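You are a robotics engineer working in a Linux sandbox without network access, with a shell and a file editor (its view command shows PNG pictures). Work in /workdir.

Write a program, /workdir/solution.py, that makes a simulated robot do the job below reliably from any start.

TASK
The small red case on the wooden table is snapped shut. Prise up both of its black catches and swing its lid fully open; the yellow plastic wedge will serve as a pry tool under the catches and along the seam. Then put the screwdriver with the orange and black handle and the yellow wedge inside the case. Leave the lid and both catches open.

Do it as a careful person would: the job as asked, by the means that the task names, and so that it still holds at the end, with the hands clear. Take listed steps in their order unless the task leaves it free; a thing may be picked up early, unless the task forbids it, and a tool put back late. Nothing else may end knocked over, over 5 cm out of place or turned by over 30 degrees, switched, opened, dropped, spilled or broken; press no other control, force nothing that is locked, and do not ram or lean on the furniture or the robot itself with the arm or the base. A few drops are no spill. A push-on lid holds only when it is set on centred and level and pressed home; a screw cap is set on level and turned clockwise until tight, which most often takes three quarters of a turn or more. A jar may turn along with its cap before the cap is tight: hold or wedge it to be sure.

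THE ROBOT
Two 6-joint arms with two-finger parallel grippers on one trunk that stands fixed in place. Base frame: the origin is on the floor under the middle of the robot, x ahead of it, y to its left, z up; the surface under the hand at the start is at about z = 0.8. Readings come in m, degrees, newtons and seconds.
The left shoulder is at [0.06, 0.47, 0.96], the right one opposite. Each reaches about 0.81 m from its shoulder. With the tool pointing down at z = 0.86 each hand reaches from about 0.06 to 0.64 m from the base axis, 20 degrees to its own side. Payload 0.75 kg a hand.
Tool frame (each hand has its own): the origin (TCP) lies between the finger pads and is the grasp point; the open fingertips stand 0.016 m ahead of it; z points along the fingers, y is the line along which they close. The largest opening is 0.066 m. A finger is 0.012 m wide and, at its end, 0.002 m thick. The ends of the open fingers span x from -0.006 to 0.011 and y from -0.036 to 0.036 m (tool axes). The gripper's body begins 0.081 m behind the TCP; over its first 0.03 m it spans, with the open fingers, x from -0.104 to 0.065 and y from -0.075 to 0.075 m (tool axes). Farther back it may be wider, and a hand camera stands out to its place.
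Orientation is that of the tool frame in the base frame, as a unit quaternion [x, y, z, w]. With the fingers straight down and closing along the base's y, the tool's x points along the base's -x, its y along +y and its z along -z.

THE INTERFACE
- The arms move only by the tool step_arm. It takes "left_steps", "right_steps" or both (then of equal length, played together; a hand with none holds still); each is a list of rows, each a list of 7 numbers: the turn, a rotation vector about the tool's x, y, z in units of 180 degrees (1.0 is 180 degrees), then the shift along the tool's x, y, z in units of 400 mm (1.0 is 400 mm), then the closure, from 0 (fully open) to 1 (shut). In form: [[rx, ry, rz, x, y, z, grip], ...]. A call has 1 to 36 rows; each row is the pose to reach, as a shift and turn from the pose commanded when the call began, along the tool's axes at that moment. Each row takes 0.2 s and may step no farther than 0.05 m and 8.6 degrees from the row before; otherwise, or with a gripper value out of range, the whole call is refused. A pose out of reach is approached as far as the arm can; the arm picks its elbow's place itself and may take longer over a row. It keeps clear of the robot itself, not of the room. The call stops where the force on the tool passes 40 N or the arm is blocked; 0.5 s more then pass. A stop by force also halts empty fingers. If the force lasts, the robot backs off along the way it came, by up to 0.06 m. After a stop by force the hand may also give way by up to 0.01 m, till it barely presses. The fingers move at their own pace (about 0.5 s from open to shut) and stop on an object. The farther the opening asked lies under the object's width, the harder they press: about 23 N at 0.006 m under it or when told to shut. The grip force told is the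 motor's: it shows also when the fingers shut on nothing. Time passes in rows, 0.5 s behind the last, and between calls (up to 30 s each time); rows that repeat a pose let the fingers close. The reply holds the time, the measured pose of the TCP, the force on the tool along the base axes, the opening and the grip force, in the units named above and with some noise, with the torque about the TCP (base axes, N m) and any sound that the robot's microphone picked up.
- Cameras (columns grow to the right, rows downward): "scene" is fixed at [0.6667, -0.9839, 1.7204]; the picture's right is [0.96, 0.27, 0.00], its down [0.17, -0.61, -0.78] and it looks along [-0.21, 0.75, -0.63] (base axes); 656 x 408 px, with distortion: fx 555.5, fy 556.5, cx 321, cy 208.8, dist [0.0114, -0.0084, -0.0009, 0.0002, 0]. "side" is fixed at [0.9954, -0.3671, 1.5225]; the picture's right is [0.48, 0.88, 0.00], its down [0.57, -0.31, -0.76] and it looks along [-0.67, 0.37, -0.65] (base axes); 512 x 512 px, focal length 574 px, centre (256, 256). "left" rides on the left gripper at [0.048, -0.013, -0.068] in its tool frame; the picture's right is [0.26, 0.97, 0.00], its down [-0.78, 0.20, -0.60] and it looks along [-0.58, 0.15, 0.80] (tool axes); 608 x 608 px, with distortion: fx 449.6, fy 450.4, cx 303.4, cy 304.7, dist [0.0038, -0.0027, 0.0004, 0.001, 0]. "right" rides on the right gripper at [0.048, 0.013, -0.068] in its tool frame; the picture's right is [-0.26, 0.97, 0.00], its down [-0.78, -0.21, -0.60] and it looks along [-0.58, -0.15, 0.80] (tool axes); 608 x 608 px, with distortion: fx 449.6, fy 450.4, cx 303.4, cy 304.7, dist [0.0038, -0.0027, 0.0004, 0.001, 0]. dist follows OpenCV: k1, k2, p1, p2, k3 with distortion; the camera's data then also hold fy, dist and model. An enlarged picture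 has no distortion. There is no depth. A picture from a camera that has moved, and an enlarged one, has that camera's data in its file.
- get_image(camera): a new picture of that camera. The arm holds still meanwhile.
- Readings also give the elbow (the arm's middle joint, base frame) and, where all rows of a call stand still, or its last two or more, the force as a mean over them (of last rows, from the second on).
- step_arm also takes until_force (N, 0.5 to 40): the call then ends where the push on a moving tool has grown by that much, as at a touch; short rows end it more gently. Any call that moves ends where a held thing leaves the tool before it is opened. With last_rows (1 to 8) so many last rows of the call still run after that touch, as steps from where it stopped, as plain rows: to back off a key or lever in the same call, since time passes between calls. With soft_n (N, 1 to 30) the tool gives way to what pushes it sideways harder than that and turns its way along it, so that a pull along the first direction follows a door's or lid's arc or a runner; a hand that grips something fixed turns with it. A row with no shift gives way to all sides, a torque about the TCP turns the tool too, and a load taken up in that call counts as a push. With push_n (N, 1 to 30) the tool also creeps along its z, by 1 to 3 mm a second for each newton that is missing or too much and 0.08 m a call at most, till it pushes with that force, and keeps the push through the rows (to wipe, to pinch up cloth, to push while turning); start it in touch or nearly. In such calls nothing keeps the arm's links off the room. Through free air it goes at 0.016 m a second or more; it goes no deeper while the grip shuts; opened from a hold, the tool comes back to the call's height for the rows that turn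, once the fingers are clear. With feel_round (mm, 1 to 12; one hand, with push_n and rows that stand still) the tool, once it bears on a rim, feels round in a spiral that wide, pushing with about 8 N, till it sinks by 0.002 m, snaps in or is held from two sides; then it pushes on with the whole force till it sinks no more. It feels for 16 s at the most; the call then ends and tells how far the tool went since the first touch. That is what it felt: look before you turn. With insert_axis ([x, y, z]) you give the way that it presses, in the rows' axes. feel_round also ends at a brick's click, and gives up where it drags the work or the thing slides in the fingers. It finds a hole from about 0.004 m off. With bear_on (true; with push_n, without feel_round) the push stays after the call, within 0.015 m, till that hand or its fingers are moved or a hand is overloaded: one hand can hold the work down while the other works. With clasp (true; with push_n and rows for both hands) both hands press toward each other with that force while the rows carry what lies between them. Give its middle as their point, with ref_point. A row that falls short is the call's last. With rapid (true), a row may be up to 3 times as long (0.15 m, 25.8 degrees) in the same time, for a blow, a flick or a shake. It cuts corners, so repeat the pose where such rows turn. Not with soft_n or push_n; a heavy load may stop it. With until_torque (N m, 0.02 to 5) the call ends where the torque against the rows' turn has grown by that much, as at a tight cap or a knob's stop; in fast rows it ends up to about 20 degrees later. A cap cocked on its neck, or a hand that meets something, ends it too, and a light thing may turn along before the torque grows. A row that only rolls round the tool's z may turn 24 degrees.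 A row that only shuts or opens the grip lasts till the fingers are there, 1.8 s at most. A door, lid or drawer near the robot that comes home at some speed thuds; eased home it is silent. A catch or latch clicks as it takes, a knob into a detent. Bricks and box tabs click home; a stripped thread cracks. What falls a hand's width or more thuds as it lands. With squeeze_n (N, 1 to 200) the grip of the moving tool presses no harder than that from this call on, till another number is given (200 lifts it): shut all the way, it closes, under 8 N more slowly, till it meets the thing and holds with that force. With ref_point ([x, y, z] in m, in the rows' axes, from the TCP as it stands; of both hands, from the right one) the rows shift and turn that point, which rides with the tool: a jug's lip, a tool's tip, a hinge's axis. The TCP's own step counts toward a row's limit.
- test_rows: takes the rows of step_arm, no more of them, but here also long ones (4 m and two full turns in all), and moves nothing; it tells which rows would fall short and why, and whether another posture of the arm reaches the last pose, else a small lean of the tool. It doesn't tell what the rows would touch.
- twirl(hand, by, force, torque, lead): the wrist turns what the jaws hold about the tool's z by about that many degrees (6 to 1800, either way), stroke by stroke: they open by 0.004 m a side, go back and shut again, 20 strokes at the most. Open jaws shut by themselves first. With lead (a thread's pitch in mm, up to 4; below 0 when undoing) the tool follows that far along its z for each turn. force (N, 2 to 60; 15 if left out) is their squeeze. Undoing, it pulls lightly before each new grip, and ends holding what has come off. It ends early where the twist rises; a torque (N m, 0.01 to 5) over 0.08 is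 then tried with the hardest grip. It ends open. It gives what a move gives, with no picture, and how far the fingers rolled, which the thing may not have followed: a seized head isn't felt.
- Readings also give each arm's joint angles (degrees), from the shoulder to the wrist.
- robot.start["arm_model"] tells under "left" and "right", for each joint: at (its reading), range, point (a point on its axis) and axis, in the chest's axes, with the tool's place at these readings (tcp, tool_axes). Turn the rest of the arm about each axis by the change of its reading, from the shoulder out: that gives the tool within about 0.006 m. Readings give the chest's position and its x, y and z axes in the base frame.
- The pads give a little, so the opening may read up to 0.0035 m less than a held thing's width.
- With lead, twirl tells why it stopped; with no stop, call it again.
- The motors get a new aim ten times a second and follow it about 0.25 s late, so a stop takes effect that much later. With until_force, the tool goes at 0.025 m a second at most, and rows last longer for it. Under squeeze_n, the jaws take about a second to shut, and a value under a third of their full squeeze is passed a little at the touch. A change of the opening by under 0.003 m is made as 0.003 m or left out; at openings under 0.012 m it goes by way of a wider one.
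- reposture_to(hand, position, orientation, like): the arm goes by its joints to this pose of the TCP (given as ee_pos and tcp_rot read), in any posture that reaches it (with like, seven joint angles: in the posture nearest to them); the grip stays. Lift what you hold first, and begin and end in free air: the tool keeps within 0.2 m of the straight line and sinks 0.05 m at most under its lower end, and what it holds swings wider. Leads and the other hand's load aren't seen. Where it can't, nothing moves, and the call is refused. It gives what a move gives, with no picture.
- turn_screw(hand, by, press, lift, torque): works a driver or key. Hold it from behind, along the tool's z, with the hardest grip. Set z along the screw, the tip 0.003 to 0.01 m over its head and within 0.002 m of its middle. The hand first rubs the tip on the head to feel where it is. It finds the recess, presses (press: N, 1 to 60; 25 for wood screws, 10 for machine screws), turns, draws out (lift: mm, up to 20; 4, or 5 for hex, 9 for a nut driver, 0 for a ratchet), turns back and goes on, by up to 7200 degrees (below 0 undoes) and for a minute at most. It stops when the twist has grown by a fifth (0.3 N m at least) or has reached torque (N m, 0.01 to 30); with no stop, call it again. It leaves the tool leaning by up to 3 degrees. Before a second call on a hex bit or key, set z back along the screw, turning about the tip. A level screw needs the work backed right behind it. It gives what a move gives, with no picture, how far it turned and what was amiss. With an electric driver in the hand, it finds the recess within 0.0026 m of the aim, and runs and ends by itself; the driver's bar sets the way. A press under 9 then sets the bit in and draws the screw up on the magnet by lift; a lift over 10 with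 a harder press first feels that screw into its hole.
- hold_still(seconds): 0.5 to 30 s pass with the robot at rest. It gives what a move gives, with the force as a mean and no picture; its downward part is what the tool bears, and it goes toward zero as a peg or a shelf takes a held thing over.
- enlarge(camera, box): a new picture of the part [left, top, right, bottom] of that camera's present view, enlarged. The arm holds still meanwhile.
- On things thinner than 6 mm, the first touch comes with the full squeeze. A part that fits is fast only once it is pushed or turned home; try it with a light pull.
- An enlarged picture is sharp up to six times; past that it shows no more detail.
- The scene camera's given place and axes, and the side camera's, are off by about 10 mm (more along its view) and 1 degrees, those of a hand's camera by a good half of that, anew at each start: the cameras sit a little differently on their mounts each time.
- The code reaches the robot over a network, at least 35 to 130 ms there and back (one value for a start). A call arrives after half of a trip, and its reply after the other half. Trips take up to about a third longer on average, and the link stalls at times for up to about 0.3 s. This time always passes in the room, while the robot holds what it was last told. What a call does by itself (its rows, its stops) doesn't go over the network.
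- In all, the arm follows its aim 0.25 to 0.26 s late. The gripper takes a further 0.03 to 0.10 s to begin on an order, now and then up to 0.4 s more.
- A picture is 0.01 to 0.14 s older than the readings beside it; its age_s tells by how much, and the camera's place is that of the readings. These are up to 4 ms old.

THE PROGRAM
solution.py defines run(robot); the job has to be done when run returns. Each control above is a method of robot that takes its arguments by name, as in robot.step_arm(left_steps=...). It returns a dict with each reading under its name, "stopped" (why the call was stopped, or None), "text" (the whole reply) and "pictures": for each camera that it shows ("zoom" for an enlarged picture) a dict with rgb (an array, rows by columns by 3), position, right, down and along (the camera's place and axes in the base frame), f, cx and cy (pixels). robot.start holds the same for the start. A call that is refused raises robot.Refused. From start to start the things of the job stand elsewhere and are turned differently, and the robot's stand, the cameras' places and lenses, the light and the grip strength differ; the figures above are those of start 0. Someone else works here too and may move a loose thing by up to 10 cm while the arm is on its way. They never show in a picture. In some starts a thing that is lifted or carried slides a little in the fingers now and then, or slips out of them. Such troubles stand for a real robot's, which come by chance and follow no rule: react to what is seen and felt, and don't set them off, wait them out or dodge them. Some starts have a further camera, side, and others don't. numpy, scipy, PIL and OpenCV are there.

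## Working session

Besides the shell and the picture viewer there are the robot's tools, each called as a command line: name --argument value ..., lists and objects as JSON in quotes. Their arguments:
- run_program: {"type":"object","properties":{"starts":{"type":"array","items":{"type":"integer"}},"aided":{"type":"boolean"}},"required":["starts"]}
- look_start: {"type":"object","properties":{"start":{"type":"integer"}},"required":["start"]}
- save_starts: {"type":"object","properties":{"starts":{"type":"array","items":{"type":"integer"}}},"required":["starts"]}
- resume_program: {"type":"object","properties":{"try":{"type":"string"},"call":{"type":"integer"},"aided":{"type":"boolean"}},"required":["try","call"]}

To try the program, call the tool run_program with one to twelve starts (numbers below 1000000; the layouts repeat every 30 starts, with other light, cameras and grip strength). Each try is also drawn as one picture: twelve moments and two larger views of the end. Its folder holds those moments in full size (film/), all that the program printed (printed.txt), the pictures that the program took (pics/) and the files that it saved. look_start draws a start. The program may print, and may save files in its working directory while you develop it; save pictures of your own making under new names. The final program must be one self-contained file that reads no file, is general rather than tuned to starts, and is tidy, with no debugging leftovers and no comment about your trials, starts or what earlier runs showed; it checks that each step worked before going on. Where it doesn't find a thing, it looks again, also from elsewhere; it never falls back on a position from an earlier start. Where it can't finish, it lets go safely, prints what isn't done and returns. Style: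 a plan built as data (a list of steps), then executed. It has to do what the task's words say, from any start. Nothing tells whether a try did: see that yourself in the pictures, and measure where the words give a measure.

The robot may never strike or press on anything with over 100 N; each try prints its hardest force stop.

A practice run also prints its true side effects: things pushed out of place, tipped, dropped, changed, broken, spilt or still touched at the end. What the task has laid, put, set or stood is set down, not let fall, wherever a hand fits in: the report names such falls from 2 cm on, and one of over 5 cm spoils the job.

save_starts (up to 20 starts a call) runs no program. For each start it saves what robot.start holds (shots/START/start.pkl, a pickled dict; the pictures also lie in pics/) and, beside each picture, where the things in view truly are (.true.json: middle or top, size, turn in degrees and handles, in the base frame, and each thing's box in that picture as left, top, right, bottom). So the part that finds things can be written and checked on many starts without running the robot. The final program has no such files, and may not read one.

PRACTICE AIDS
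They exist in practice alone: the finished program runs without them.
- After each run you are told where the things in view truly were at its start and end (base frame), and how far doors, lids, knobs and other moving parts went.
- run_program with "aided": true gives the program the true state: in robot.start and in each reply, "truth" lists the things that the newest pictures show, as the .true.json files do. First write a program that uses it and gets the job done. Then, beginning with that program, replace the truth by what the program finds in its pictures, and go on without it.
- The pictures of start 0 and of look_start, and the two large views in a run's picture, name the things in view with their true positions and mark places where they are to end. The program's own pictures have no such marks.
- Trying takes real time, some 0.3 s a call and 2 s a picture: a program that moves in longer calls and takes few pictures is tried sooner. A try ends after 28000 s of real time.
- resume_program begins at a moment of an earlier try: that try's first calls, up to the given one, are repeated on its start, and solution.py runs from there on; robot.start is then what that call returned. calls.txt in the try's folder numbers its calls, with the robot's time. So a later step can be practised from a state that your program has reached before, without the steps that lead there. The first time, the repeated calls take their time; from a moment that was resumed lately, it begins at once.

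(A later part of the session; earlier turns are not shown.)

```bash
cd /workdir; cat src/p3_shapes.py src/p4_vision.py
```

```text
# ---------------------------------------------------------------- shapes

# Colours as (red less green, green less blue), both over brightness.
WOOD, RED, ORANGE = (0.07, 0.08), (0.22, 0.02), (0.21, 0.11)
YELLOW, GREY = (0.02, 0.16), (0.0, 0.0)


class Solid:
    """A convex part of one colour, with sample points along its edges. Given in millimetres."""

    def __init__(self, corners, colour, spacing=4):
        hull = ConvexHull(np.array(corners, float) / 1000)
        self.corners, self.colour = hull.points[hull.vertices], colour
        self.planes = np.unique(hull.equations.round(7), axis=0)
        samples = []
        for face, others in enumerate(hull.neighbors):
            for k, other in enumerate(others):
                a, b = hull.points[np.delete(hull.simplices[face], k)]
                normals = hull.equations[[face, other], :3]
                if face < other and normals[0] @ normals[1] < 0.9999:
                    count = round(1000 * norm(b - a) / spacing)
                    samples += [(a + (b - a) * (i + 0.5) / count, unit(b - a), *normals)
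                                for i in range(count)]
        self.points, self.along, self.one_face, self.other_face = np.swapaxes(samples, 0, 1)

    def hit(self, origin, rays):
        """How far each ray goes until it meets the solid."""
        closing = rays @ self.planes[:, :3].T
        reach = -(self.planes[:, :3] @ origin + self.planes[:, 3]) / (closing + 1e-12)
        enter = np.where(closing < 0, reach, 0).max(axis=1)
        leave = np.where(closing >= 0, reach, np.inf).min(axis=1)
        return np.where(enter < leave, enter, np.inf)


def block(xs, ys, zs, colour, radius=0.0, spacing=4):
    """A box with rounded edges."""
    steps = 3 if radius > 3 else 1
    ball = unit(np.array([v for v in product(range(steps + 1), repeat=3) if sum(v) == steps]))
    low, high = np.sort([xs, ys, zs], axis=1).T
    corners = [np.where(np.array(signs) > 0, high, low) + radius * (v - 1) * signs
               for signs in product((-1, 1), repeat=3) for v in ball]
    return Solid(corners, colour, spacing)


def lathe(profile, height, colour):
    """A round part along x, from pairs of place and radius."""
    corners = [(x, r * cos(a), height + r * sin(a)) for x, r in profile for a in range(0, 360, 20)]
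    return Solid(corners, colour)


def placed(solids, pose):
    return [(solid, pose) for solid in solids]


# The case's frame lies on the table under its middle, with x from the catches to the hinge.
HINGE = np.array([0.0997, 0.0, 0.043])
CATCH_PIVOT = np.array([-0.0993, 0.0, 0.022])
CATCH_Y = {"left": 0.0775, "right": -0.0775}
WIDE_OPEN = {"left": 80, "right": 80, "lid": 105}
BASE = [block((-93.6, 93.6), (-124.8, 124.8), (0, 42), RED, 1.5, 8),
        block((-94.0, -93.6), (-52.8, 52.8), (9.5, 31.6), GREY),
        block((-49.4, 49.4), (124.8, 138.4), (20.4, 32.9), GREY, 1.5),
        block((-49.4, 49.4), (-124.8, -138.4), (20.4, 32.9), GREY, 1.5)]
TRAY = [block((-93.6, 93.6), (-124.8, 124.8), (0, 5), RED), *BASE[2:],
        *(block((89 * way, 94 * way), (-124.8, 124.8), (0, 42), RED) for way in (1, -1)),
        *(block((-93.6, 93.6), (120 * way, 125 * way), (0, 42), RED) for way in (1, -1))]
FLOOR, LID_TOP = 0.005, 0.069
LID = [block((-93.9, 93.9), (-125.1, 125.1), (43, 67.7), RED, 8.4, 8),
       block((-10.3, 13.3), (-42.1, 42.1), (67.7, 69.1), GREY),
       block((-105.6, -92), (-39.7, 39.7), (53.8, 60.4), RED, 1.5)]
CATCH = [block((-101.5, -96.6), (-17.9, 17.9), (19.5, 74.8), GREY, 0.8),
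         block((-101.5, -84.4), (-17.9, 17.9), (71.8, 74.8), GREY, 0.8)]

# A thing's frame lies on the ground under it, with x towards its tip. `body` is what shows from
# afar. It is taken at `grip`, which the fingertips pass by `depth`, and is `width` wide there.
# `balls` (x, y, z, radius) hold it. The hand may lean about its length by up to `roll`.
Thing = namedtuple("Thing", "name side solids body grip depth width balls roll")
WEDGE_PARTS = [Solid([(x, y, z) for x, top in ((0, 2.4), (-80, 14)) for y in (-11.4, 11.4) for z in (0, top)],
                     YELLOW, 2)]
WEDGE = Thing("wedge", "right", WEDGE_PARTS, WEDGE_PARTS, np.array([-0.048, 0, 0.0045]), 0.004, 0.022,
              np.array([(x, 0, 0.011, 0.012) for x in np.linspace(-0.072, -0.008, 6)]), 8)
HANDLE = [lathe([(-49, 6), (-47, 11), (-42, 15), (-31, 16.3)], 15.5, ORANGE),
          lathe([(-31, 16.3), (0, 16), (14, 15), (32, 12)], 15.5, GREY),
          lathe([(32, 12), (48, 13), (54, 11), (56, 7)], 15.5, ORANGE)]
SCREWDRIVER = Thing("screwdriver", "left", HANDLE + [lathe([(56, 2.8), (153, 2.8)], 15.5, GREY)], HANDLE,
                    np.array([0.0, 0, 0.0155]), 0.011, 0.032,
                    np.array([(x, 0, 0.0155, 0.0165 if x < 0.02 else 0.013 if x < 0.05 else 0.003)
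                              for x in np.linspace(-0.034, 0.15, 15)]), 20)

WIDEST, FINGERTIP = 0.066, 0.016
FINGER = [(x, y, z) for z, xs, ys in ((0.017, (-0.005, 0.007), (0, 0.003)),
                                      (-0.04, (-0.018, 0.026), (0.003, 0.034)))
          for x in xs for y in ys]
FINGER_BALLS = [(0, 0.003, 0.009, 0.007), (-0.005, 0.008, -0.014, 0.015), (-0.01, 0.013, -0.048, 0.025)]
HAND_BALLS = [(-0.009, y, -0.088, 0.034) for y in (-0.052, -0.018, 0.018, 0.052)] + [
    (0.053, 0, -0.078, 0.022), (-0.08, 0, -0.117, 0.036), (-0.04, 0, -0.125, 0.025),
    (0, 0, -0.14, 0.038), (0, 0, -0.195, 0.042)]


def moved(balls, pose):
    return np.c_[apply(pose, balls[:, :3]), balls[:, 3]]


def fingertips(pose, opening):
    """The corners of the fingers' ends."""
    return apply(pose, list(product((-0.005, 0.007), (-opening / 2, opening / 2), [FINGERTIP])))


def room_between(balls, others):
    distances = norm(balls[:, None, :3] - others[None, :, :3], axis=2)
    return (distances - balls[:, 3:] - others[:, 3]).min()


def room_from(balls, parts):
    """About how far the balls keep from the table and the placed solids."""
    room = balls[:, 2] - TABLE
    for solid, pose in parts:
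        local = apply(inv(pose), balls[:, :3])
        nearest = np.clip(local, solid.corners.min(axis=0), solid.corners.max(axis=0))
        room = np.minimum(room, norm(local - nearest, axis=1))
    return (room - balls[:, 3]).min()


def opened(part, angle):
    """The pose in the case of the lid, or of the left or right catch."""
    if part == "lid":
        return turn(Y, angle, HINGE)
    return shift(0, CATCH_Y[part]) @ turn(-Y, angle, CATCH_PIVOT)


def case_parts(pose, angles, base=BASE):
    """The base and those moving parts that have an angle."""
    parts = placed(base, pose)
    for part, angle in angles.items():
        parts += placed(LID if part == "lid" else CATCH, pose @ opened(part, angle))
    return parts


# ---------------------------------------------------------------- pictures

Fit = namedtuple("Fit", "x information found share")


class View:
    """A picture as colour measures, with the camera's pose and the pixels that are hidden."""

    def __init__(self, picture, camera=None):
        self.camera = camera
        self.lens = np.array([[picture["f"], 0, picture["cx"]],
                              [0, picture.get("fy", picture["f"]), picture["cy"]], [0, 0, 1]])
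        axes = np.transpose([picture["right"], picture["down"], picture["along"]])
        self.given = self.pose = frame(Rotation.from_matrix(axes).as_matrix(), picture["position"])
        self.rgb = cv2.undistort(picture["rgb"], self.lens, np.array(picture.get("dist", [0.0] * 5)))
        soft = cv2.GaussianBlur(self.rgb.astype(np.float32), (0, 0), 0.8)
        self.colour = -np.diff(soft, axis=2) / (soft.sum(axis=2, keepdims=True) + 30)
        self.light = soft.max(axis=2) / 255
        self.clear = np.ones(self.light.shape, np.float32)

    def pixels(self, points):
        seen = apply(inv(self.pose), points) @ self.lens.T
        return seen[..., :2] / np.maximum(seen[..., 2:], 1e-3)

    def rays(self, pixels):
        return np.c_[pixels, np.ones(len(pixels))] @ inv(self.lens).T @ self.pose[:3, :3].T

    @staticmethod
    def sample(image, pixels):
        return cv2.remap(image, pixels.astype(np.float32), None, cv2.INTER_LINEAR)

    def cover(self, shapes, spare):
        """The pixels of convex shapes, each given by its corners, and those near them."""
        mask = np.zeros(self.clear.shape, np.uint8)
        for corners in shapes:
            outline = cv2.convexHull(np.clip(self.pixels(corners), -9000, 9000).astype(np.int32))
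            cv2.fillConvexPoly(mask, outline, 1)
            cv2.polylines(mask, [outline], True, 1, 2 * spare)
        return mask > 0

    def hide(self, parts, spare=8):
        self.clear[self.cover([apply(pose, solid.corners) for solid, pose in parts], spare)] = 0

    def hide_balls(self, balls):
        depths = apply(inv(self.pose), balls[:, :3])[:, 2]
        for centre, radius, depth in zip(self.pixels(balls[:, :3]), balls[:, 3], depths):
            if depth > radius:
                cv2.circle(self.clear, centre.astype(int).tolist(), int(self.lens[0, 0] * radius / depth) + 4, 0, -1)

    def hide_fingers(self, tool, opening, spare):
        fingers = [apply(tool, (np.array(FINGER) + opening / 2 * Y) * [1, side, 1]) for side in (1, -1)]
        dull = (self.light < 0.3) | (self.colour.sum(axis=2) < 0.09)
        hidden = (self.cover(fingers, spare) & dull).astype(np.uint8)
        hidden = cv2.morphologyEx(hidden, cv2.MORPH_OPEN, np.ones((5, 5)))
        self.clear[cv2.dilate(hidden, np.ones((9, 9))) > 0] = 0

    def likeness(self, colour):
        """From 1 where the picture has this colour to -1 where it has not."""
        a, b = self.colour[..., 0], self.colour[..., 1]
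        measure = {RED: a - b - 0.06, ORANGE: a - 0.135, YELLOW: b - 0.3 * a - 0.135,
                   GREY: np.minimum(0.11 - a - b, 0.4 * (0.5 - self.light))}[colour]
        return np.clip(measure / 0.04, -1, 1) * self.clear


class Outline:
    """Where a view should show the edges of placed solids among others, and between which colours."""

    def __init__(self, view, parts, among=()):
        self.view, eye, rows = view, view.pose[:3, 3], []
        for index, (solid, pose) in enumerate(parts):
            sight = solid.points - apply(inv(pose), eye)
            rim = (sight * solid.one_face).sum(1) * (sight * solid.other_face).sum(1) < 0
            out = np.cross(sight, solid.along)
            out *= np.sign((out * (solid.one_face + solid.other_face)).sum(1))[:, None]
            out = unit((out @ pose[:3, :3].T @ view.pose[:3, :3])[:, :2])
            rows.append(np.c_[np.full(len(out), index), solid.points, out][rim])
        rows = np.vstack(rows)
        self.owner, self.local, self.out = rows[:, 0].astype(int), rows[:, 1:4], rows[:, 4:]
        self.at = self.project(parts)
        self.keep(np.abs(self.at - view.lens[:2, 2]).max(axis=1) < 450)
        parts = parts + list(among)
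        inner, outer, beyond = (self.first_met(parts, self.at + d * self.out) for d in (-1.5, 2, 4))
        colours = np.array([solid.colour for solid, _ in parts] + [WOOD])
        self.change = unit(colours[inner] - colours[outer])
        self.lowest = (colours[outer] * self.change).sum(axis=1, keepdims=True) - 0.02
        self.highest = (colours[inner] * self.change).sum(axis=1, keepdims=True) + 0.02
        same_beyond = (colours[outer] == colours[beyond]).all(axis=1)
        self.keep((inner == self.owner) & self.change.any(axis=1) & same_beyond)

    def keep(self, chosen):
        for name, values in vars(self).items():
            if isinstance(values, np.ndarray):
                setattr(self, name, values[chosen])

    def project(self, parts):
        poses = np.array([pose for _, pose in parts])[self.owner]
        return self.view.pixels(np.einsum("nij,nj->ni", poses[:, :3, :3], self.local) + poses[:, :3, 3])

    def first_met(self, parts, pixels):
        eye, rays = self.view.pose[:3, 3], self.view.rays(pixels)
        depths = [solid.hit(apply(inv(pose), eye), rays @ pose[:3, :3]) for solid, pose in parts]
        return np.argmin(depths + [np.full(len(rays), 1e3)], axis=0)

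    def contrast(self, pixels, width):
        """How much the colour changes in the expected way across the edges, were they there."""
        colour = cv2.GaussianBlur(self.view.colour, (0, 0), 0.6 * width)
        sides = [pixels + way * width * self.out[:, None] for way in (-1, 1)]
        inner, outer = (np.clip((View.sample(colour, side) * self.change[:, None]).sum(axis=2),
                                self.lowest, self.highest) for side in sides)
        seen = np.minimum(*(View.sample(self.view.clear, side) for side in sides)) > 0.99
        return (inner - outer) * seen, seen

    def snap(self, reach):
        """Finds each edge within so many pixels: where it is, how surely, and whether in sight."""
        steps, width = np.arange(-reach, reach + 1.0), 1 + reach / 6
        contrast, seen = self.contrast(self.at[:, None] + steps[:, None] * self.out[:, None], width)
        best = (contrast * (1 - 0.4 * (steps / reach) ** 2)).argmax(axis=1)
        peak = contrast[np.arange(len(best)), best]
        mass = np.maximum(contrast - 0.6 * peak[:, None], 0)
        mass *= np.abs(steps - steps[best][:, None]) <= 2 * width
        offset = (mass * steps).sum(axis=1) / (mass.sum(axis=1) + 1e-9)
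        seen = seen[:, reach - 2:reach + 3].all(axis=1)
        sure = np.clip((peak - 0.015) / 0.05, 0, 1) * seen * (np.abs(steps[best]) < reach)
        return self.at + offset[:, None] * self.out, sure, seen


def align(views, build, guess, spread, among=(), reaches=(18, 14, 9, 6, 4, 4), first=None):
    """Fits the values x for which the parts build(x) lie on the edges that the views show."""
    guess, spread = np.array(guess, float), np.array(spread, float)
    x = guess if first is None else first
    for reach in reaches:
        outlines = [Outline(view, build(x), among) for view in views]
        outlines = [outline for outline in outlines if len(outline.at)]
        if not outlines:
            return Fit(x, np.zeros((len(x), len(x))), 0, 0.0)
        found, sure, seen = (np.concatenate(v) for v in zip(*(o.snap(reach) for o in outlines)))
        out = np.concatenate([outline.out for outline in outlines])

        def misses(values):
            parts = build(values)
            return ((found - np.concatenate([o.project(parts) for o in outlines])) * out).sum(axis=1)

        miss = left = misses(x)
        slope = np.transpose([(miss - misses(x + d)) / d.sum() for d in np.diag(spread / 100)])
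        for _ in range(4):
            weighted = slope.T * sure / (1 + (4 * left / reach) ** 2) / 8
            step = np.linalg.solve(weighted @ slope + np.diag(spread ** -2),
                                   weighted @ miss + (guess - x) / spread ** 2)
            left = miss - slope @ step
        x = x + step
    good = int(((sure > 0.3) & (np.abs(left) < 2)).sum())
    return Fit(x, weighted @ slope, good, good / max(seen.sum(), 1))


def rough_shift(view, parts, reach=90):
    """The turn of the camera, as a rotation vector, that lays the parts best onto the picture."""
    outline, centre = Outline(view, parts), view.lens[:2, 2]
    if not len(outline.at):
        return np.zeros(3)
    outline.keep(slice(None, None, len(outline.at) // 200 + 1))
    turns = np.radians(np.linspace(-1, 1, 45) * np.degrees(reach / view.lens[0, 0]))
    turns = np.array(list(product(turns, turns, np.radians([-4, 0, 4]))))
    rays = np.c_[outline.at, np.ones(len(outline.at))] @ inv(view.lens).T
    moved = np.einsum("kij,nj->nki", Rotation.from_rotvec(turns).as_matrix(), rays)
    contrast, _ = outline.contrast(moved[..., :2] / moved[..., 2:] * np.diag(view.lens)[:2] + centre, 6)
    return turns[np.clip(contrast, -0.03, 0.08).sum(axis=0).argmax()]


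def search(views, solids, height, yaws, cell=0.003, rim=0.012):
    """Matches a thing's top view against the views: the best score and its x, y and yaw.

    `height` gives the thing's height over the table at any place.
    """
    xs, ys = np.arange(0.12, 0.8, cell), np.arange(-0.62, 0.5, cell)
    ground = np.stack(np.meshgrid(xs, ys, [TABLE]), axis=-1)[:, :, 0]
    ground[..., 2] += height(ground)
    pixels = [view.pixels(ground) for view in views]
    seen = np.maximum(sum(View.sample(v.clear, p) for v, p in zip(views, pixels)), 1)
    maps = {colour: sum(View.sample(v.likeness(colour), p) for v, p in zip(views, pixels)) / seen
            for colour in {solid.colour for solid in solids}}
    half = int((max(norm(solid.corners[:, :2], axis=1).max() for solid in solids) + rim) / cell) + 2
    around = cv2.getStructuringElement(cv2.MORPH_ELLIPSE, (2 * int(rim / cell) + 1,) * 2)
    best = (-np.inf, None)
    for yaw in yaws:
        score = 0
        for colour, likeness in maps.items():
            inside = np.zeros((2 * half + 1,) * 2, np.float32)
            for solid in solids:
                if solid.colour == colour:
                    corners = apply(turn(Z, yaw), solid.corners)[:, :2] / cell + half
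                    cv2.fillConvexPoly(inside, cv2.convexHull(np.rint(corners).astype(np.int32)), 1)
            outside = cv2.dilate(inside, around) - inside
            pattern = inside / inside.sum() - outside / outside.sum()
            score = score + cv2.filter2D(likeness, -1, pattern, borderType=cv2.BORDER_CONSTANT)
        row, column = np.unravel_index(score.argmax(), score.shape)
        if score.max() / (2 * len(maps)) > best[0]:
            best = (score.max() / (2 * len(maps)), np.array([xs[column], ys[row], yaw]))
    return best
```

```bash
cd /workdir; cat src/p5_world.py src/p6_hands.py
```

```text
# ---------------------------------------------------------------- what is known of the scene

class World:
    """Keeps the cameras' and arms' errors and the case's place in one Kalman filter."""

    JOINT_ERRORS = [1.0, 1.0, 1.0, 2.5, 2.5, 2.5]
    HAND_MOUNT_ERRORS = [0.009, 0.009, 0.009, 0.004, 0.004, 0.009]
    FIXED_MOUNT_ERRORS = [0.017, 0.017, 0.017, 0.01, 0.01, 0.025]
    SIGHTING_ERRORS = np.array([0.002, 0.002, 0.002, 0.0005, 0.0005, 0.0007])

    def __init__(self, robot):
        self.robot = robot
        self.arms = {}
        self.arms.update({side: Arm(robot, side, self.arms) for side in ("left", "right")})
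        self.fixed = [name for name in robot.start["pictures"] if name not in self.arms]
        self.mounts = {side: inv(arm.pose) @ View(robot.start["pictures"][side]).pose
                       for side, arm in self.arms.items()}
        self.slots, errors = {}, [0.0] * 3
        for name in robot.start["pictures"]:
            self.slots[name] = np.arange(12) + len(errors)
            errors += (self.JOINT_ERRORS + self.HAND_MOUNT_ERRORS if name in self.arms
                       else [0.0] * 6 + self.FIXED_MOUNT_ERRORS)
        self.state, self.doubt = np.zeros(len(errors)), np.diag(errors) ** 2
        self.angles = {"lid": 0.0, "left": 0.0, "right": 0.0}
        self.held = {}                                      # hand: a thing and its pose in the tool
        self.lying = {}                                     # name: a thing and its pose

    @property
    def case(self):
        return on_table(*self.state[:3])

    def scenery(self, but=None):
        """The case and the things that are known to lie about."""
        angles = {part: angle for part, angle in self.angles.items() if part != but}
        parts = case_parts(self.case, angles, TRAY)
        for name, (thing, pose) in self.lying.items():
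            parts += placed(thing.solids, pose) if name != but else []
        return parts

    def ground(self, points):
        """How high over the table a thing would lie at these places."""
        over_case = (np.abs(apply(inv(self.case), points)[..., :2]) < [0.094, 0.125]).all(axis=-1)
        return over_case * (FLOOR if self.angles["lid"] > 45 else LID_TOP)

    def doubt_case(self, distance, angle):
        self.doubt[:3, :3] += np.diag([distance, distance, angle]) ** 2

    def mount(self, side):
        return self.mounts[side] @ from_vector(self.state[self.slots[side][6:]])

    def camera_pose(self, view, state):
        errors, pose = state[self.slots[view.camera]], view.given
        if view.camera in self.arms:
            chain, mount = self.arms[view.camera].chain, self.mounts[view.camera]
            pose = chain.pose(chain.joints(pose @ inv(mount)) + errors[:6]) @ mount
        return pose @ from_vector(errors[6:])

    def look(self, camera, hide_held=True):
        reply = self.robot.get_image(camera=camera)
        view = View(reply["pictures"][camera], camera)
        view.pose = self.camera_pose(view, self.state)
        for side, arm in self.arms.items():
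            arm.read(reply)
            if side == camera:
                unsure = np.sqrt(np.diag(self.doubt)[self.slots[camera][9:]].mean())
                tool = view.pose @ inv(self.mount(camera))
                view.hide_fingers(tool, arm.opening, int(12 + 6000 * unsure))
                if side in self.held and hide_held:
                    view.hide(placed(self.held[side][0].solids, tool @ self.held[side][1]), 14)
            else:
                view.hide_balls(arm.balls(arm.pose, arm.opening))
        return view

    def search_case(self, views):
        score, place = search(views, BASE[:1], lambda _: 0.055, range(-40, 41, 10), cell=0.005, rim=0.03)
        if score > 0.3:
            self.state[:3] = place
            self.doubt_case(0.03, 8)
        return score > 0.3

    def predict(self, view, state):
        """The case as the camera should see it, and how that changes with the state."""
        def seen(values):
            return inv(self.camera_pose(view, values)) @ on_table(*values[:3])

        here, slope = seen(state), np.zeros((6, len(state)))
        for i in np.r_[:3, self.slots[view.camera]]:
            slope[:, i] = to_vector(seen(state + 1e-4 * np.eye(len(state))[i]) @ inv(here)) / 1e-4
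        return here, slope

    def sight_case(self, view, but=None):
        """Fits the case, but for one moving part, to a view and learns from it; returns whether found."""
        angles = {part: angle for part, angle in self.angles.items() if part != but}
        expected, slope = self.predict(view, self.state)
        spread = 2 * np.sqrt(np.diag(slope @ self.doubt @ slope.T)) + 4 * self.SIGHTING_ERRORS

        def build(x):
            return case_parts(view.pose @ from_vector(x) @ expected, angles)

        fit = align([view], build, np.zeros(6), spread)
        if fit.share < 0.75:
            first = np.r_[rough_shift(view, build(np.zeros(6))), 0, 0, 0]
            wide = align([view], build, first, np.maximum(spread, [0.08] * 3 + [0.02] * 3), first=first)
            fit = wide if wide.share > fit.share + 0.1 and wide.found > fit.found else fit
        if fit.share < 0.5 or fit.found < 40:
            return False
        self.learn(view, from_vector(fit.x) @ expected, fit.information)
        view.pose = self.camera_pose(view, self.state)
        return True

    def read_angle(self, views, part):
        """Finds how far the lid or a catch stands open."""
        scores = {}
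        for angle in np.linspace(0, WIDE_OPEN[part], 33):
            found, seen = 0, 0
            for view in views:
                outline = Outline(view, case_parts(self.case, {part: angle}, []), self.scenery(part))
                if len(outline.at):
                    _, sure, visible = outline.snap(4)
                    found, seen = found + sure.sum(), seen + visible.sum()
            scores[angle] = found / (seen + 8)
        self.scores = scores
        if max(scores.values()) < 0.35:
            raise Trouble("the case's lid or catch is not to be seen")
        self.angles[part] = max(scores, key=scores.get)

    def learn(self, view, seen, information):
        noise = inv(information + np.eye(6)) + np.diag(self.SIGHTING_ERRORS ** 2)
        if view.camera in self.arms:
            joints = self.slots[view.camera][:6]
            self.doubt[joints, joints] += 0.03 ** 2
        expected, slope = self.predict(view, self.state)
        surprise = to_vector(seen @ inv(expected))
        if surprise @ np.linalg.solve(slope @ self.doubt @ slope.T + noise, surprise) > 40:
            self.doubt_case(0.03, 10)
        state = self.state
        for _ in range(3):
            expected, slope = self.predict(view, state)
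            gain = self.doubt @ slope.T @ inv(slope @ self.doubt @ slope.T + noise)
            state = self.state + gain @ (to_vector(seen @ inv(expected)) + slope @ (state - self.state))
        self.state, self.doubt = state, self.doubt - gain @ slope @ self.doubt
        for side, arm in self.arms.items():
            arm.offsets = state[self.slots[side][:6]]


# ---------------------------------------------------------------- moving, finding, taking, laying down

ELBOWS = (50, 38, 27)       # how bent the elbow should stay: the straighter, the less exact


class Hands:
    def __init__(self, robot):
        self.world = World(robot)
        self.arms, self.held = self.world.arms, self.world.held
        self.left, self.right = self.arms["left"], self.arms["right"]
        self.grasped = {}

    def balls(self, arm, pose, opening=None):
        balls = arm.balls(pose, opening or arm.opening)
        if arm.side not in self.held:
            return balls
        thing, held = self.held[arm.side]
        return np.r_[balls, moved(thing.balls, pose @ held)]

    def room(self, arm, pose):
        """How far the arm and its load would keep from the scene and the other arm."""
        other, balls = self.left if arm is self.right else self.right, self.balls(arm, pose)
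        return min(room_from(balls, self.world.scenery()), room_between(balls, self.balls(other, other.pose)))

    def travel(self, arm, goal):
        """Goes to a pose in free air, by way of higher or nearer places where something is in the way."""
        ends, best = [arm.pose, goal], (-np.inf, None)
        enough = min(0.035, *(self.room(arm, pose) - 0.004 for pose in ends))
        for up, back in sorted(product((0, 0.05, 0.1, 0.16, 0.24), (0, 0.08, 0.16)), key=sum):
            stops = [shift(*up * Z - back * turn(Z, arm.bearing(pose[:3, 3]))[:3, 0]) @ pose for pose in ends]
            path = arm.joint_path(stops * bool(up or back) + [goal])
            if min(map(arm.chain.margin, path)) > min(-3, arm.chain.margin(arm.q) - 3):
                room = min(self.room(arm, arm.chain.pose(q + arm.offsets)) for q in path)
                best = max(best, (room, path), key=lambda way: way[0])
                if room > enough:
                    break
        if best[0] < min(enough, 0.005):
            raise Trouble(f"the {arm.side} arm finds no free way")
        arm.follow(best[1], free=True)

    def park(self, *arms):
        for arm in arms:
            pose = leaning(arm.chain.shoulder + [0.3, 0, 0.13])
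            if gap(arm.pose, pose)[0] > 0.03:
                self.travel(arm, pose)

    def look_at(self, arm, target, yaw, lean, towards, distance, at=(0, -0.15)):
        """A picture with the target at a place in it, from as near that pose as reach and room allow."""
        for pull in np.linspace(0, 1.6, 17):
            pose = leaning((0, 0, 0), yaw, lean + 15 * pull, towards)
            spot = apply(pose @ self.world.mount(arm.side), distance * unit(np.r_[at, 1]))
            inward = 0.06 * pull * unit((arm.chain.shoulder - target) * [1, 1, 0])
            pose = shift(*(target - spot + inward)) @ pose
            for raised in (shift(z=up) @ pose for up in (0, 0.04, 0.08)):
                if arm.margin(raised) > 3 and self.room(arm, raised) > 0.03:
                    self.travel(arm, raised)
                    return self.world.look(arm.side)
        return None

    def spot(self, thing, views):
        """The best match for a thing in the views, as x, y and yaw, if there is a fair one."""
        height = np.vstack([solid.corners for solid in thing.body])[:, 2].max() / 2
        score, place = search(views, thing.body, lambda at: self.world.ground(at) + height, range(0, 360, 12))
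        return place if score > 0.28 else None

    def fit(self, thing, view, place):
        """Fits a lying thing to a view; returns its pose, and how well that fits."""
        height = self.world.ground(apply(on_table(*place), thing.grip))
        fit = align([view], lambda x: placed(thing.solids, shift(z=height) @ on_table(*x)), place,
                    [0.02, 0.02, 15], self.world.scenery(thing.name), (26, 18, 14, 9, 6, 4))
        return fit.share * (fit.found > 30), shift(z=height) @ on_table(*fit.x)

    def sweep(self, arm):
        """Ever new views of the table: the fixed cameras' first, then the hand's."""
        yield [self.world.look(camera) for camera in self.world.fixed]
        side = np.sign(arm.chain.shoulder[1])
        for x, y in ((0.35, 0.22), (0.55, 0.22), (0.3, 0.0), (0.5, 0.0), (0.35, 0.42), (0.55, 0.42)):
            target = np.array([x, side * y, TABLE])
            view = self.look_at(arm, target, arm.bearing(target) + 180, 25, arm.bearing(target), 0.36)
            if view is not None:
                yield [view]

    def find(self, thing):
        """Finds where a thing lies; a find counts once it has been seen from close by."""
        arm, world = self.arms[thing.side], self.world
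        world.lying.pop(thing.name, None)
        middle = np.vstack([solid.corners for solid in thing.body]).mean(axis=0)
        for views in self.sweep(arm):
            place = self.spot(thing, views)
            for side in (-90, 90):
                if place is None:
                    break
                target = apply(on_table(*place), middle)
                bearing, target = arm.bearing(target), target + world.ground(target) * Z
                yaw = bearing + (place[2] - bearing) % 180 + side - 90 * (side > 0)
                view = self.look_at(arm, target, yaw, 5, bearing, 0.26)
                place = None if view is None else self.spot(thing, [view])
                if place is not None:
                    turned = np.r_[apply(on_table(*place), 2 * middle)[:2], place[2] + 180]
                    share, pose = max((self.fit(thing, view, guess) for guess in (place, turned)),
                                      key=lambda fit: fit[0])
                    if share > 0.55:
                        world.lying[thing.name] = thing, pose
                        return pose
        raise Trouble(f"the {thing.name} is not to be found")

    def fits_in(self, thing, pose, elbow):
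        """Whether the hand can come down to a pose at a lying thing, with its fingers a little open."""
        arm, scenery = self.arms[thing.side], self.world.scenery(thing.name)
        poses = shift(z=0.008) @ pose, shift(z=0.08) @ pose
        if min(arm.joints(p)[2] for p in poses) < elbow or arm.margin(*poses) < 3:
            return False
        return min(room_from(arm.balls(p, thing.width + 0.014), scenery) for p in poses) > 0.003

    def holds(self, thing, lying, elbow):
        """Poses of the tool in the thing's frame by which it can be taken, the most upright first."""
        leans = product((0, 10, -10, 20, -20, 30, -30), np.array([0, 0.5, -0.5, 1, -1]) * thing.roll,
                        (0,) if thing is WEDGE else (0, 180))
        for pitch, roll, flip in sorted(leans, key=lambda lean: abs(lean[0]) + 20 * abs(lean[1]) / thing.roll):
            hold = shift(*thing.grip) @ turn(X, roll) @ turn(Y, pitch) @ leaning((0, 0, 0), flip)
            hold = hold @ shift(z=thing.depth - FINGERTIP)
            hold = hold @ shift(z=min(0, fingertips(hold, thing.width + 0.012)[:, 2].min() - 0.0005))
            if self.fits_in(thing, lying @ hold, elbow):
                yield hold

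    def layings(self, thing, held, spots, elbow):
        """Poses of the tool in the case's frame that lay a held thing on one of the spots."""
        leans = [(0, 0), (0, 15), (0, -15), (0, 30), (0, -30)] if thing is SCREWDRIVER else sorted(
            product((0, 8, -8, 16, -16), (0, 10, -10, 20, -20)), key=norm)
        for spot, (pitch, roll) in product(spots, leans):
            lying = spot @ turn(X, roll, thing.grip) @ turn(Y, pitch, thing.grip)
            points = [apply(lying, solid.corners) for solid in thing.solids]
            lowest = np.vstack(points + [fingertips(lying @ inv(held), thing.width)])[:, 2].min()
            pose = shift(z=spot[2, 3] - lowest) @ lying @ inv(held)
            if self.fits_in(thing, self.world.case @ pose, elbow):
                yield pose

    def choose_hold(self, thing, lying, spots):
        for elbow in ELBOWS:
            for hold in self.holds(thing, lying, elbow):
                if spots is None or next(self.layings(thing, inv(hold), spots[:25], elbow), None) is not None:
                    return hold
        if spots is None:
            raise Trouble(f"the {thing.name} cannot be taken where it lies")
        return self.choose_hold(thing, lying, None)

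    def take(self, thing, spots=None):
        """Finds a thing and takes it up, if need be so that it can be laid on one of the spots."""
        arm, world = self.arms[thing.side], self.world
        arm.closure = 1 - (thing.width + 0.016) / WIDEST
        lying = self.find(thing)
        hold = self.choose_hold(thing, lying, spots)
        self.travel(arm, shift(z=0.09) @ lying @ hold)
        for height in (0.045, 0.016):
            arm.settle(shift(z=height) @ lying @ hold)
            share, seen = self.fit(thing, world.look(arm.side), [*lying[:2, 3], heading(lying[:3, 0])])
            if share < 0.4 or gap(seen, lying)[0] > 0.012:
                raise Trouble(f"the {thing.name} is not where it was")
            lying = seen if height > 0.03 else lying
        arm.line(lying @ hold, step=0.005)
        arm.open_to(0)
        del world.lying[thing.name]
        self.grasped[arm.side] = inv(hold)
        self.held[arm.side] = thing, inv(hold)
        arm.line(shift(z=0.03) @ lying @ hold, step=0.008)
        self.check_hold(thing)
        arm.line(shift(z=0.09) @ lying @ hold)

    def check_hold(self, thing):
        """Sees how a thing sits in the fingers; returns how far its ends are from where they were."""
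        arm, world = self.arms[thing.side], self.world
        view = world.look(arm.side, hide_held=False)
        if not thing.width - 0.008 < arm.opening < thing.width + 0.005:
            raise Trouble(f"the {thing.name} is not in the fingers")
        tool, before = view.pose @ inv(world.mount(arm.side)), self.held[arm.side][1]
        near = view.cover([apply(tool @ before, thing.solids[0].corners)], 25) & (view.clear > 0)
        view.colour[near & (view.light > 0.7) & (view.colour[..., 0] < 0.04)] = thing.solids[0].colour

        def slid(x):
            return self.grasped[arm.side] @ shift(*x[:3]) @ turn(Y, x[3], thing.grip) @ turn(Z, x[4], thing.grip)

        fit = align([view], lambda x: placed(thing.solids, tool @ slid(x)), np.zeros(5),
                    [0.008, 0.001, 0.0015, 12, 1], world.scenery(), (40, 30, 24, 16, 9, 6, 4))
        if fit.share < 0.4:
            raise Trouble(f"the {thing.name} sits badly in the fingers")
        self.held[arm.side] = thing, slid(fit.x)
        ends = thing.balls[[0, -1], :3]
        return norm(apply(slid(fit.x), ends) - apply(before, ends), axis=1).max()

    def free_spots(self, thing, views, corners, height, sample):
        """Poses in the case's frame at which a thing would lie on bare ground, the roomiest first.

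        The ground lies between two corners, and has about the colour of the sample's box.
        """
        cell = 0.003

        def seen(view, box):
            xs, ys = (np.arange(low, high, cell) for low, high in zip(*box))
            grid = np.stack(np.meshgrid(xs, ys, [height]), axis=-1)[:, :, 0]
            pixels = view.pixels(apply(self.world.case, grid))
            return View.sample(view.colour, pixels), View.sample(view.clear, pixels) > 0.99, grid

        bare, covered = False, False
        for view in views:
            usual = np.median(seen(view, sample)[0], axis=(0, 1))
            colour, clear, grid = seen(view, corners)
            same = norm(colour - usual, axis=2) < 0.45 * norm(usual)
            bare, covered = bare | (clear & same), covered | (clear & ~same)
        room = cv2.distanceTransform(np.pad(bare & ~covered, 1).astype(np.uint8), cv2.DIST_L2, 5) * cell
        fingers = [(thing.grip[0], way * (thing.width / 2 + 0.005), 0, 0.006) for way in (1, -1)]
        places, spots = grid[::2, ::2].reshape(-1, 3), []
        for yaw in range(0, 360, 10):
            balls = moved(np.r_[thing.balls, fingers], turn(Z, yaw))
            cells = (places[:, None, :2] + balls[:, :2] - corners[0]) / cell + 1
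            spare = (View.sample(room, cells) - balls[:, 3]).min(axis=1)
            spots += [(spare[i], shift(*places[i]) @ turn(Z, yaw)) for i in np.argsort(-spare)[:8]]
        return [spot for spare, spot in sorted(spots, key=lambda spot: -spot[0]) if spare > 0]

    def lay(self, thing, spots):
        """Lays the held thing on the first of the spots that the hand gets to."""
        arm, world = self.arms[thing.side], self.world
        for _ in range(3):
            held = self.held[arm.side][1]
            options = (pose for some, elbow in product((spots[:25], spots[25:]), ELBOWS)
                       for pose in self.layings(thing, held, some, elbow))
            pose = next(options, None)
            if pose is None:
                raise Trouble(f"there is no place for the {thing.name}")
            self.travel(arm, shift(z=0.07) @ world.case @ pose)
            world.sight_case(world.look(arm.side))
            if self.check_hold(thing) < 0.006:
                break
        arm.settle(shift(z=0.015) @ world.case @ pose)
        arm.line(shift(z=-0.002) @ world.case @ pose, step=0.005)
        world.lying[thing.name] = thing, arm.pose @ self.held.pop(arm.side)[1]
        arm.open_to(thing.width + 0.012)
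        arm.line(shift(z=0.025) @ arm.pose, step=0.008)
        arm.line(shift(z=0.06) @ arm.pose, free=True)
```

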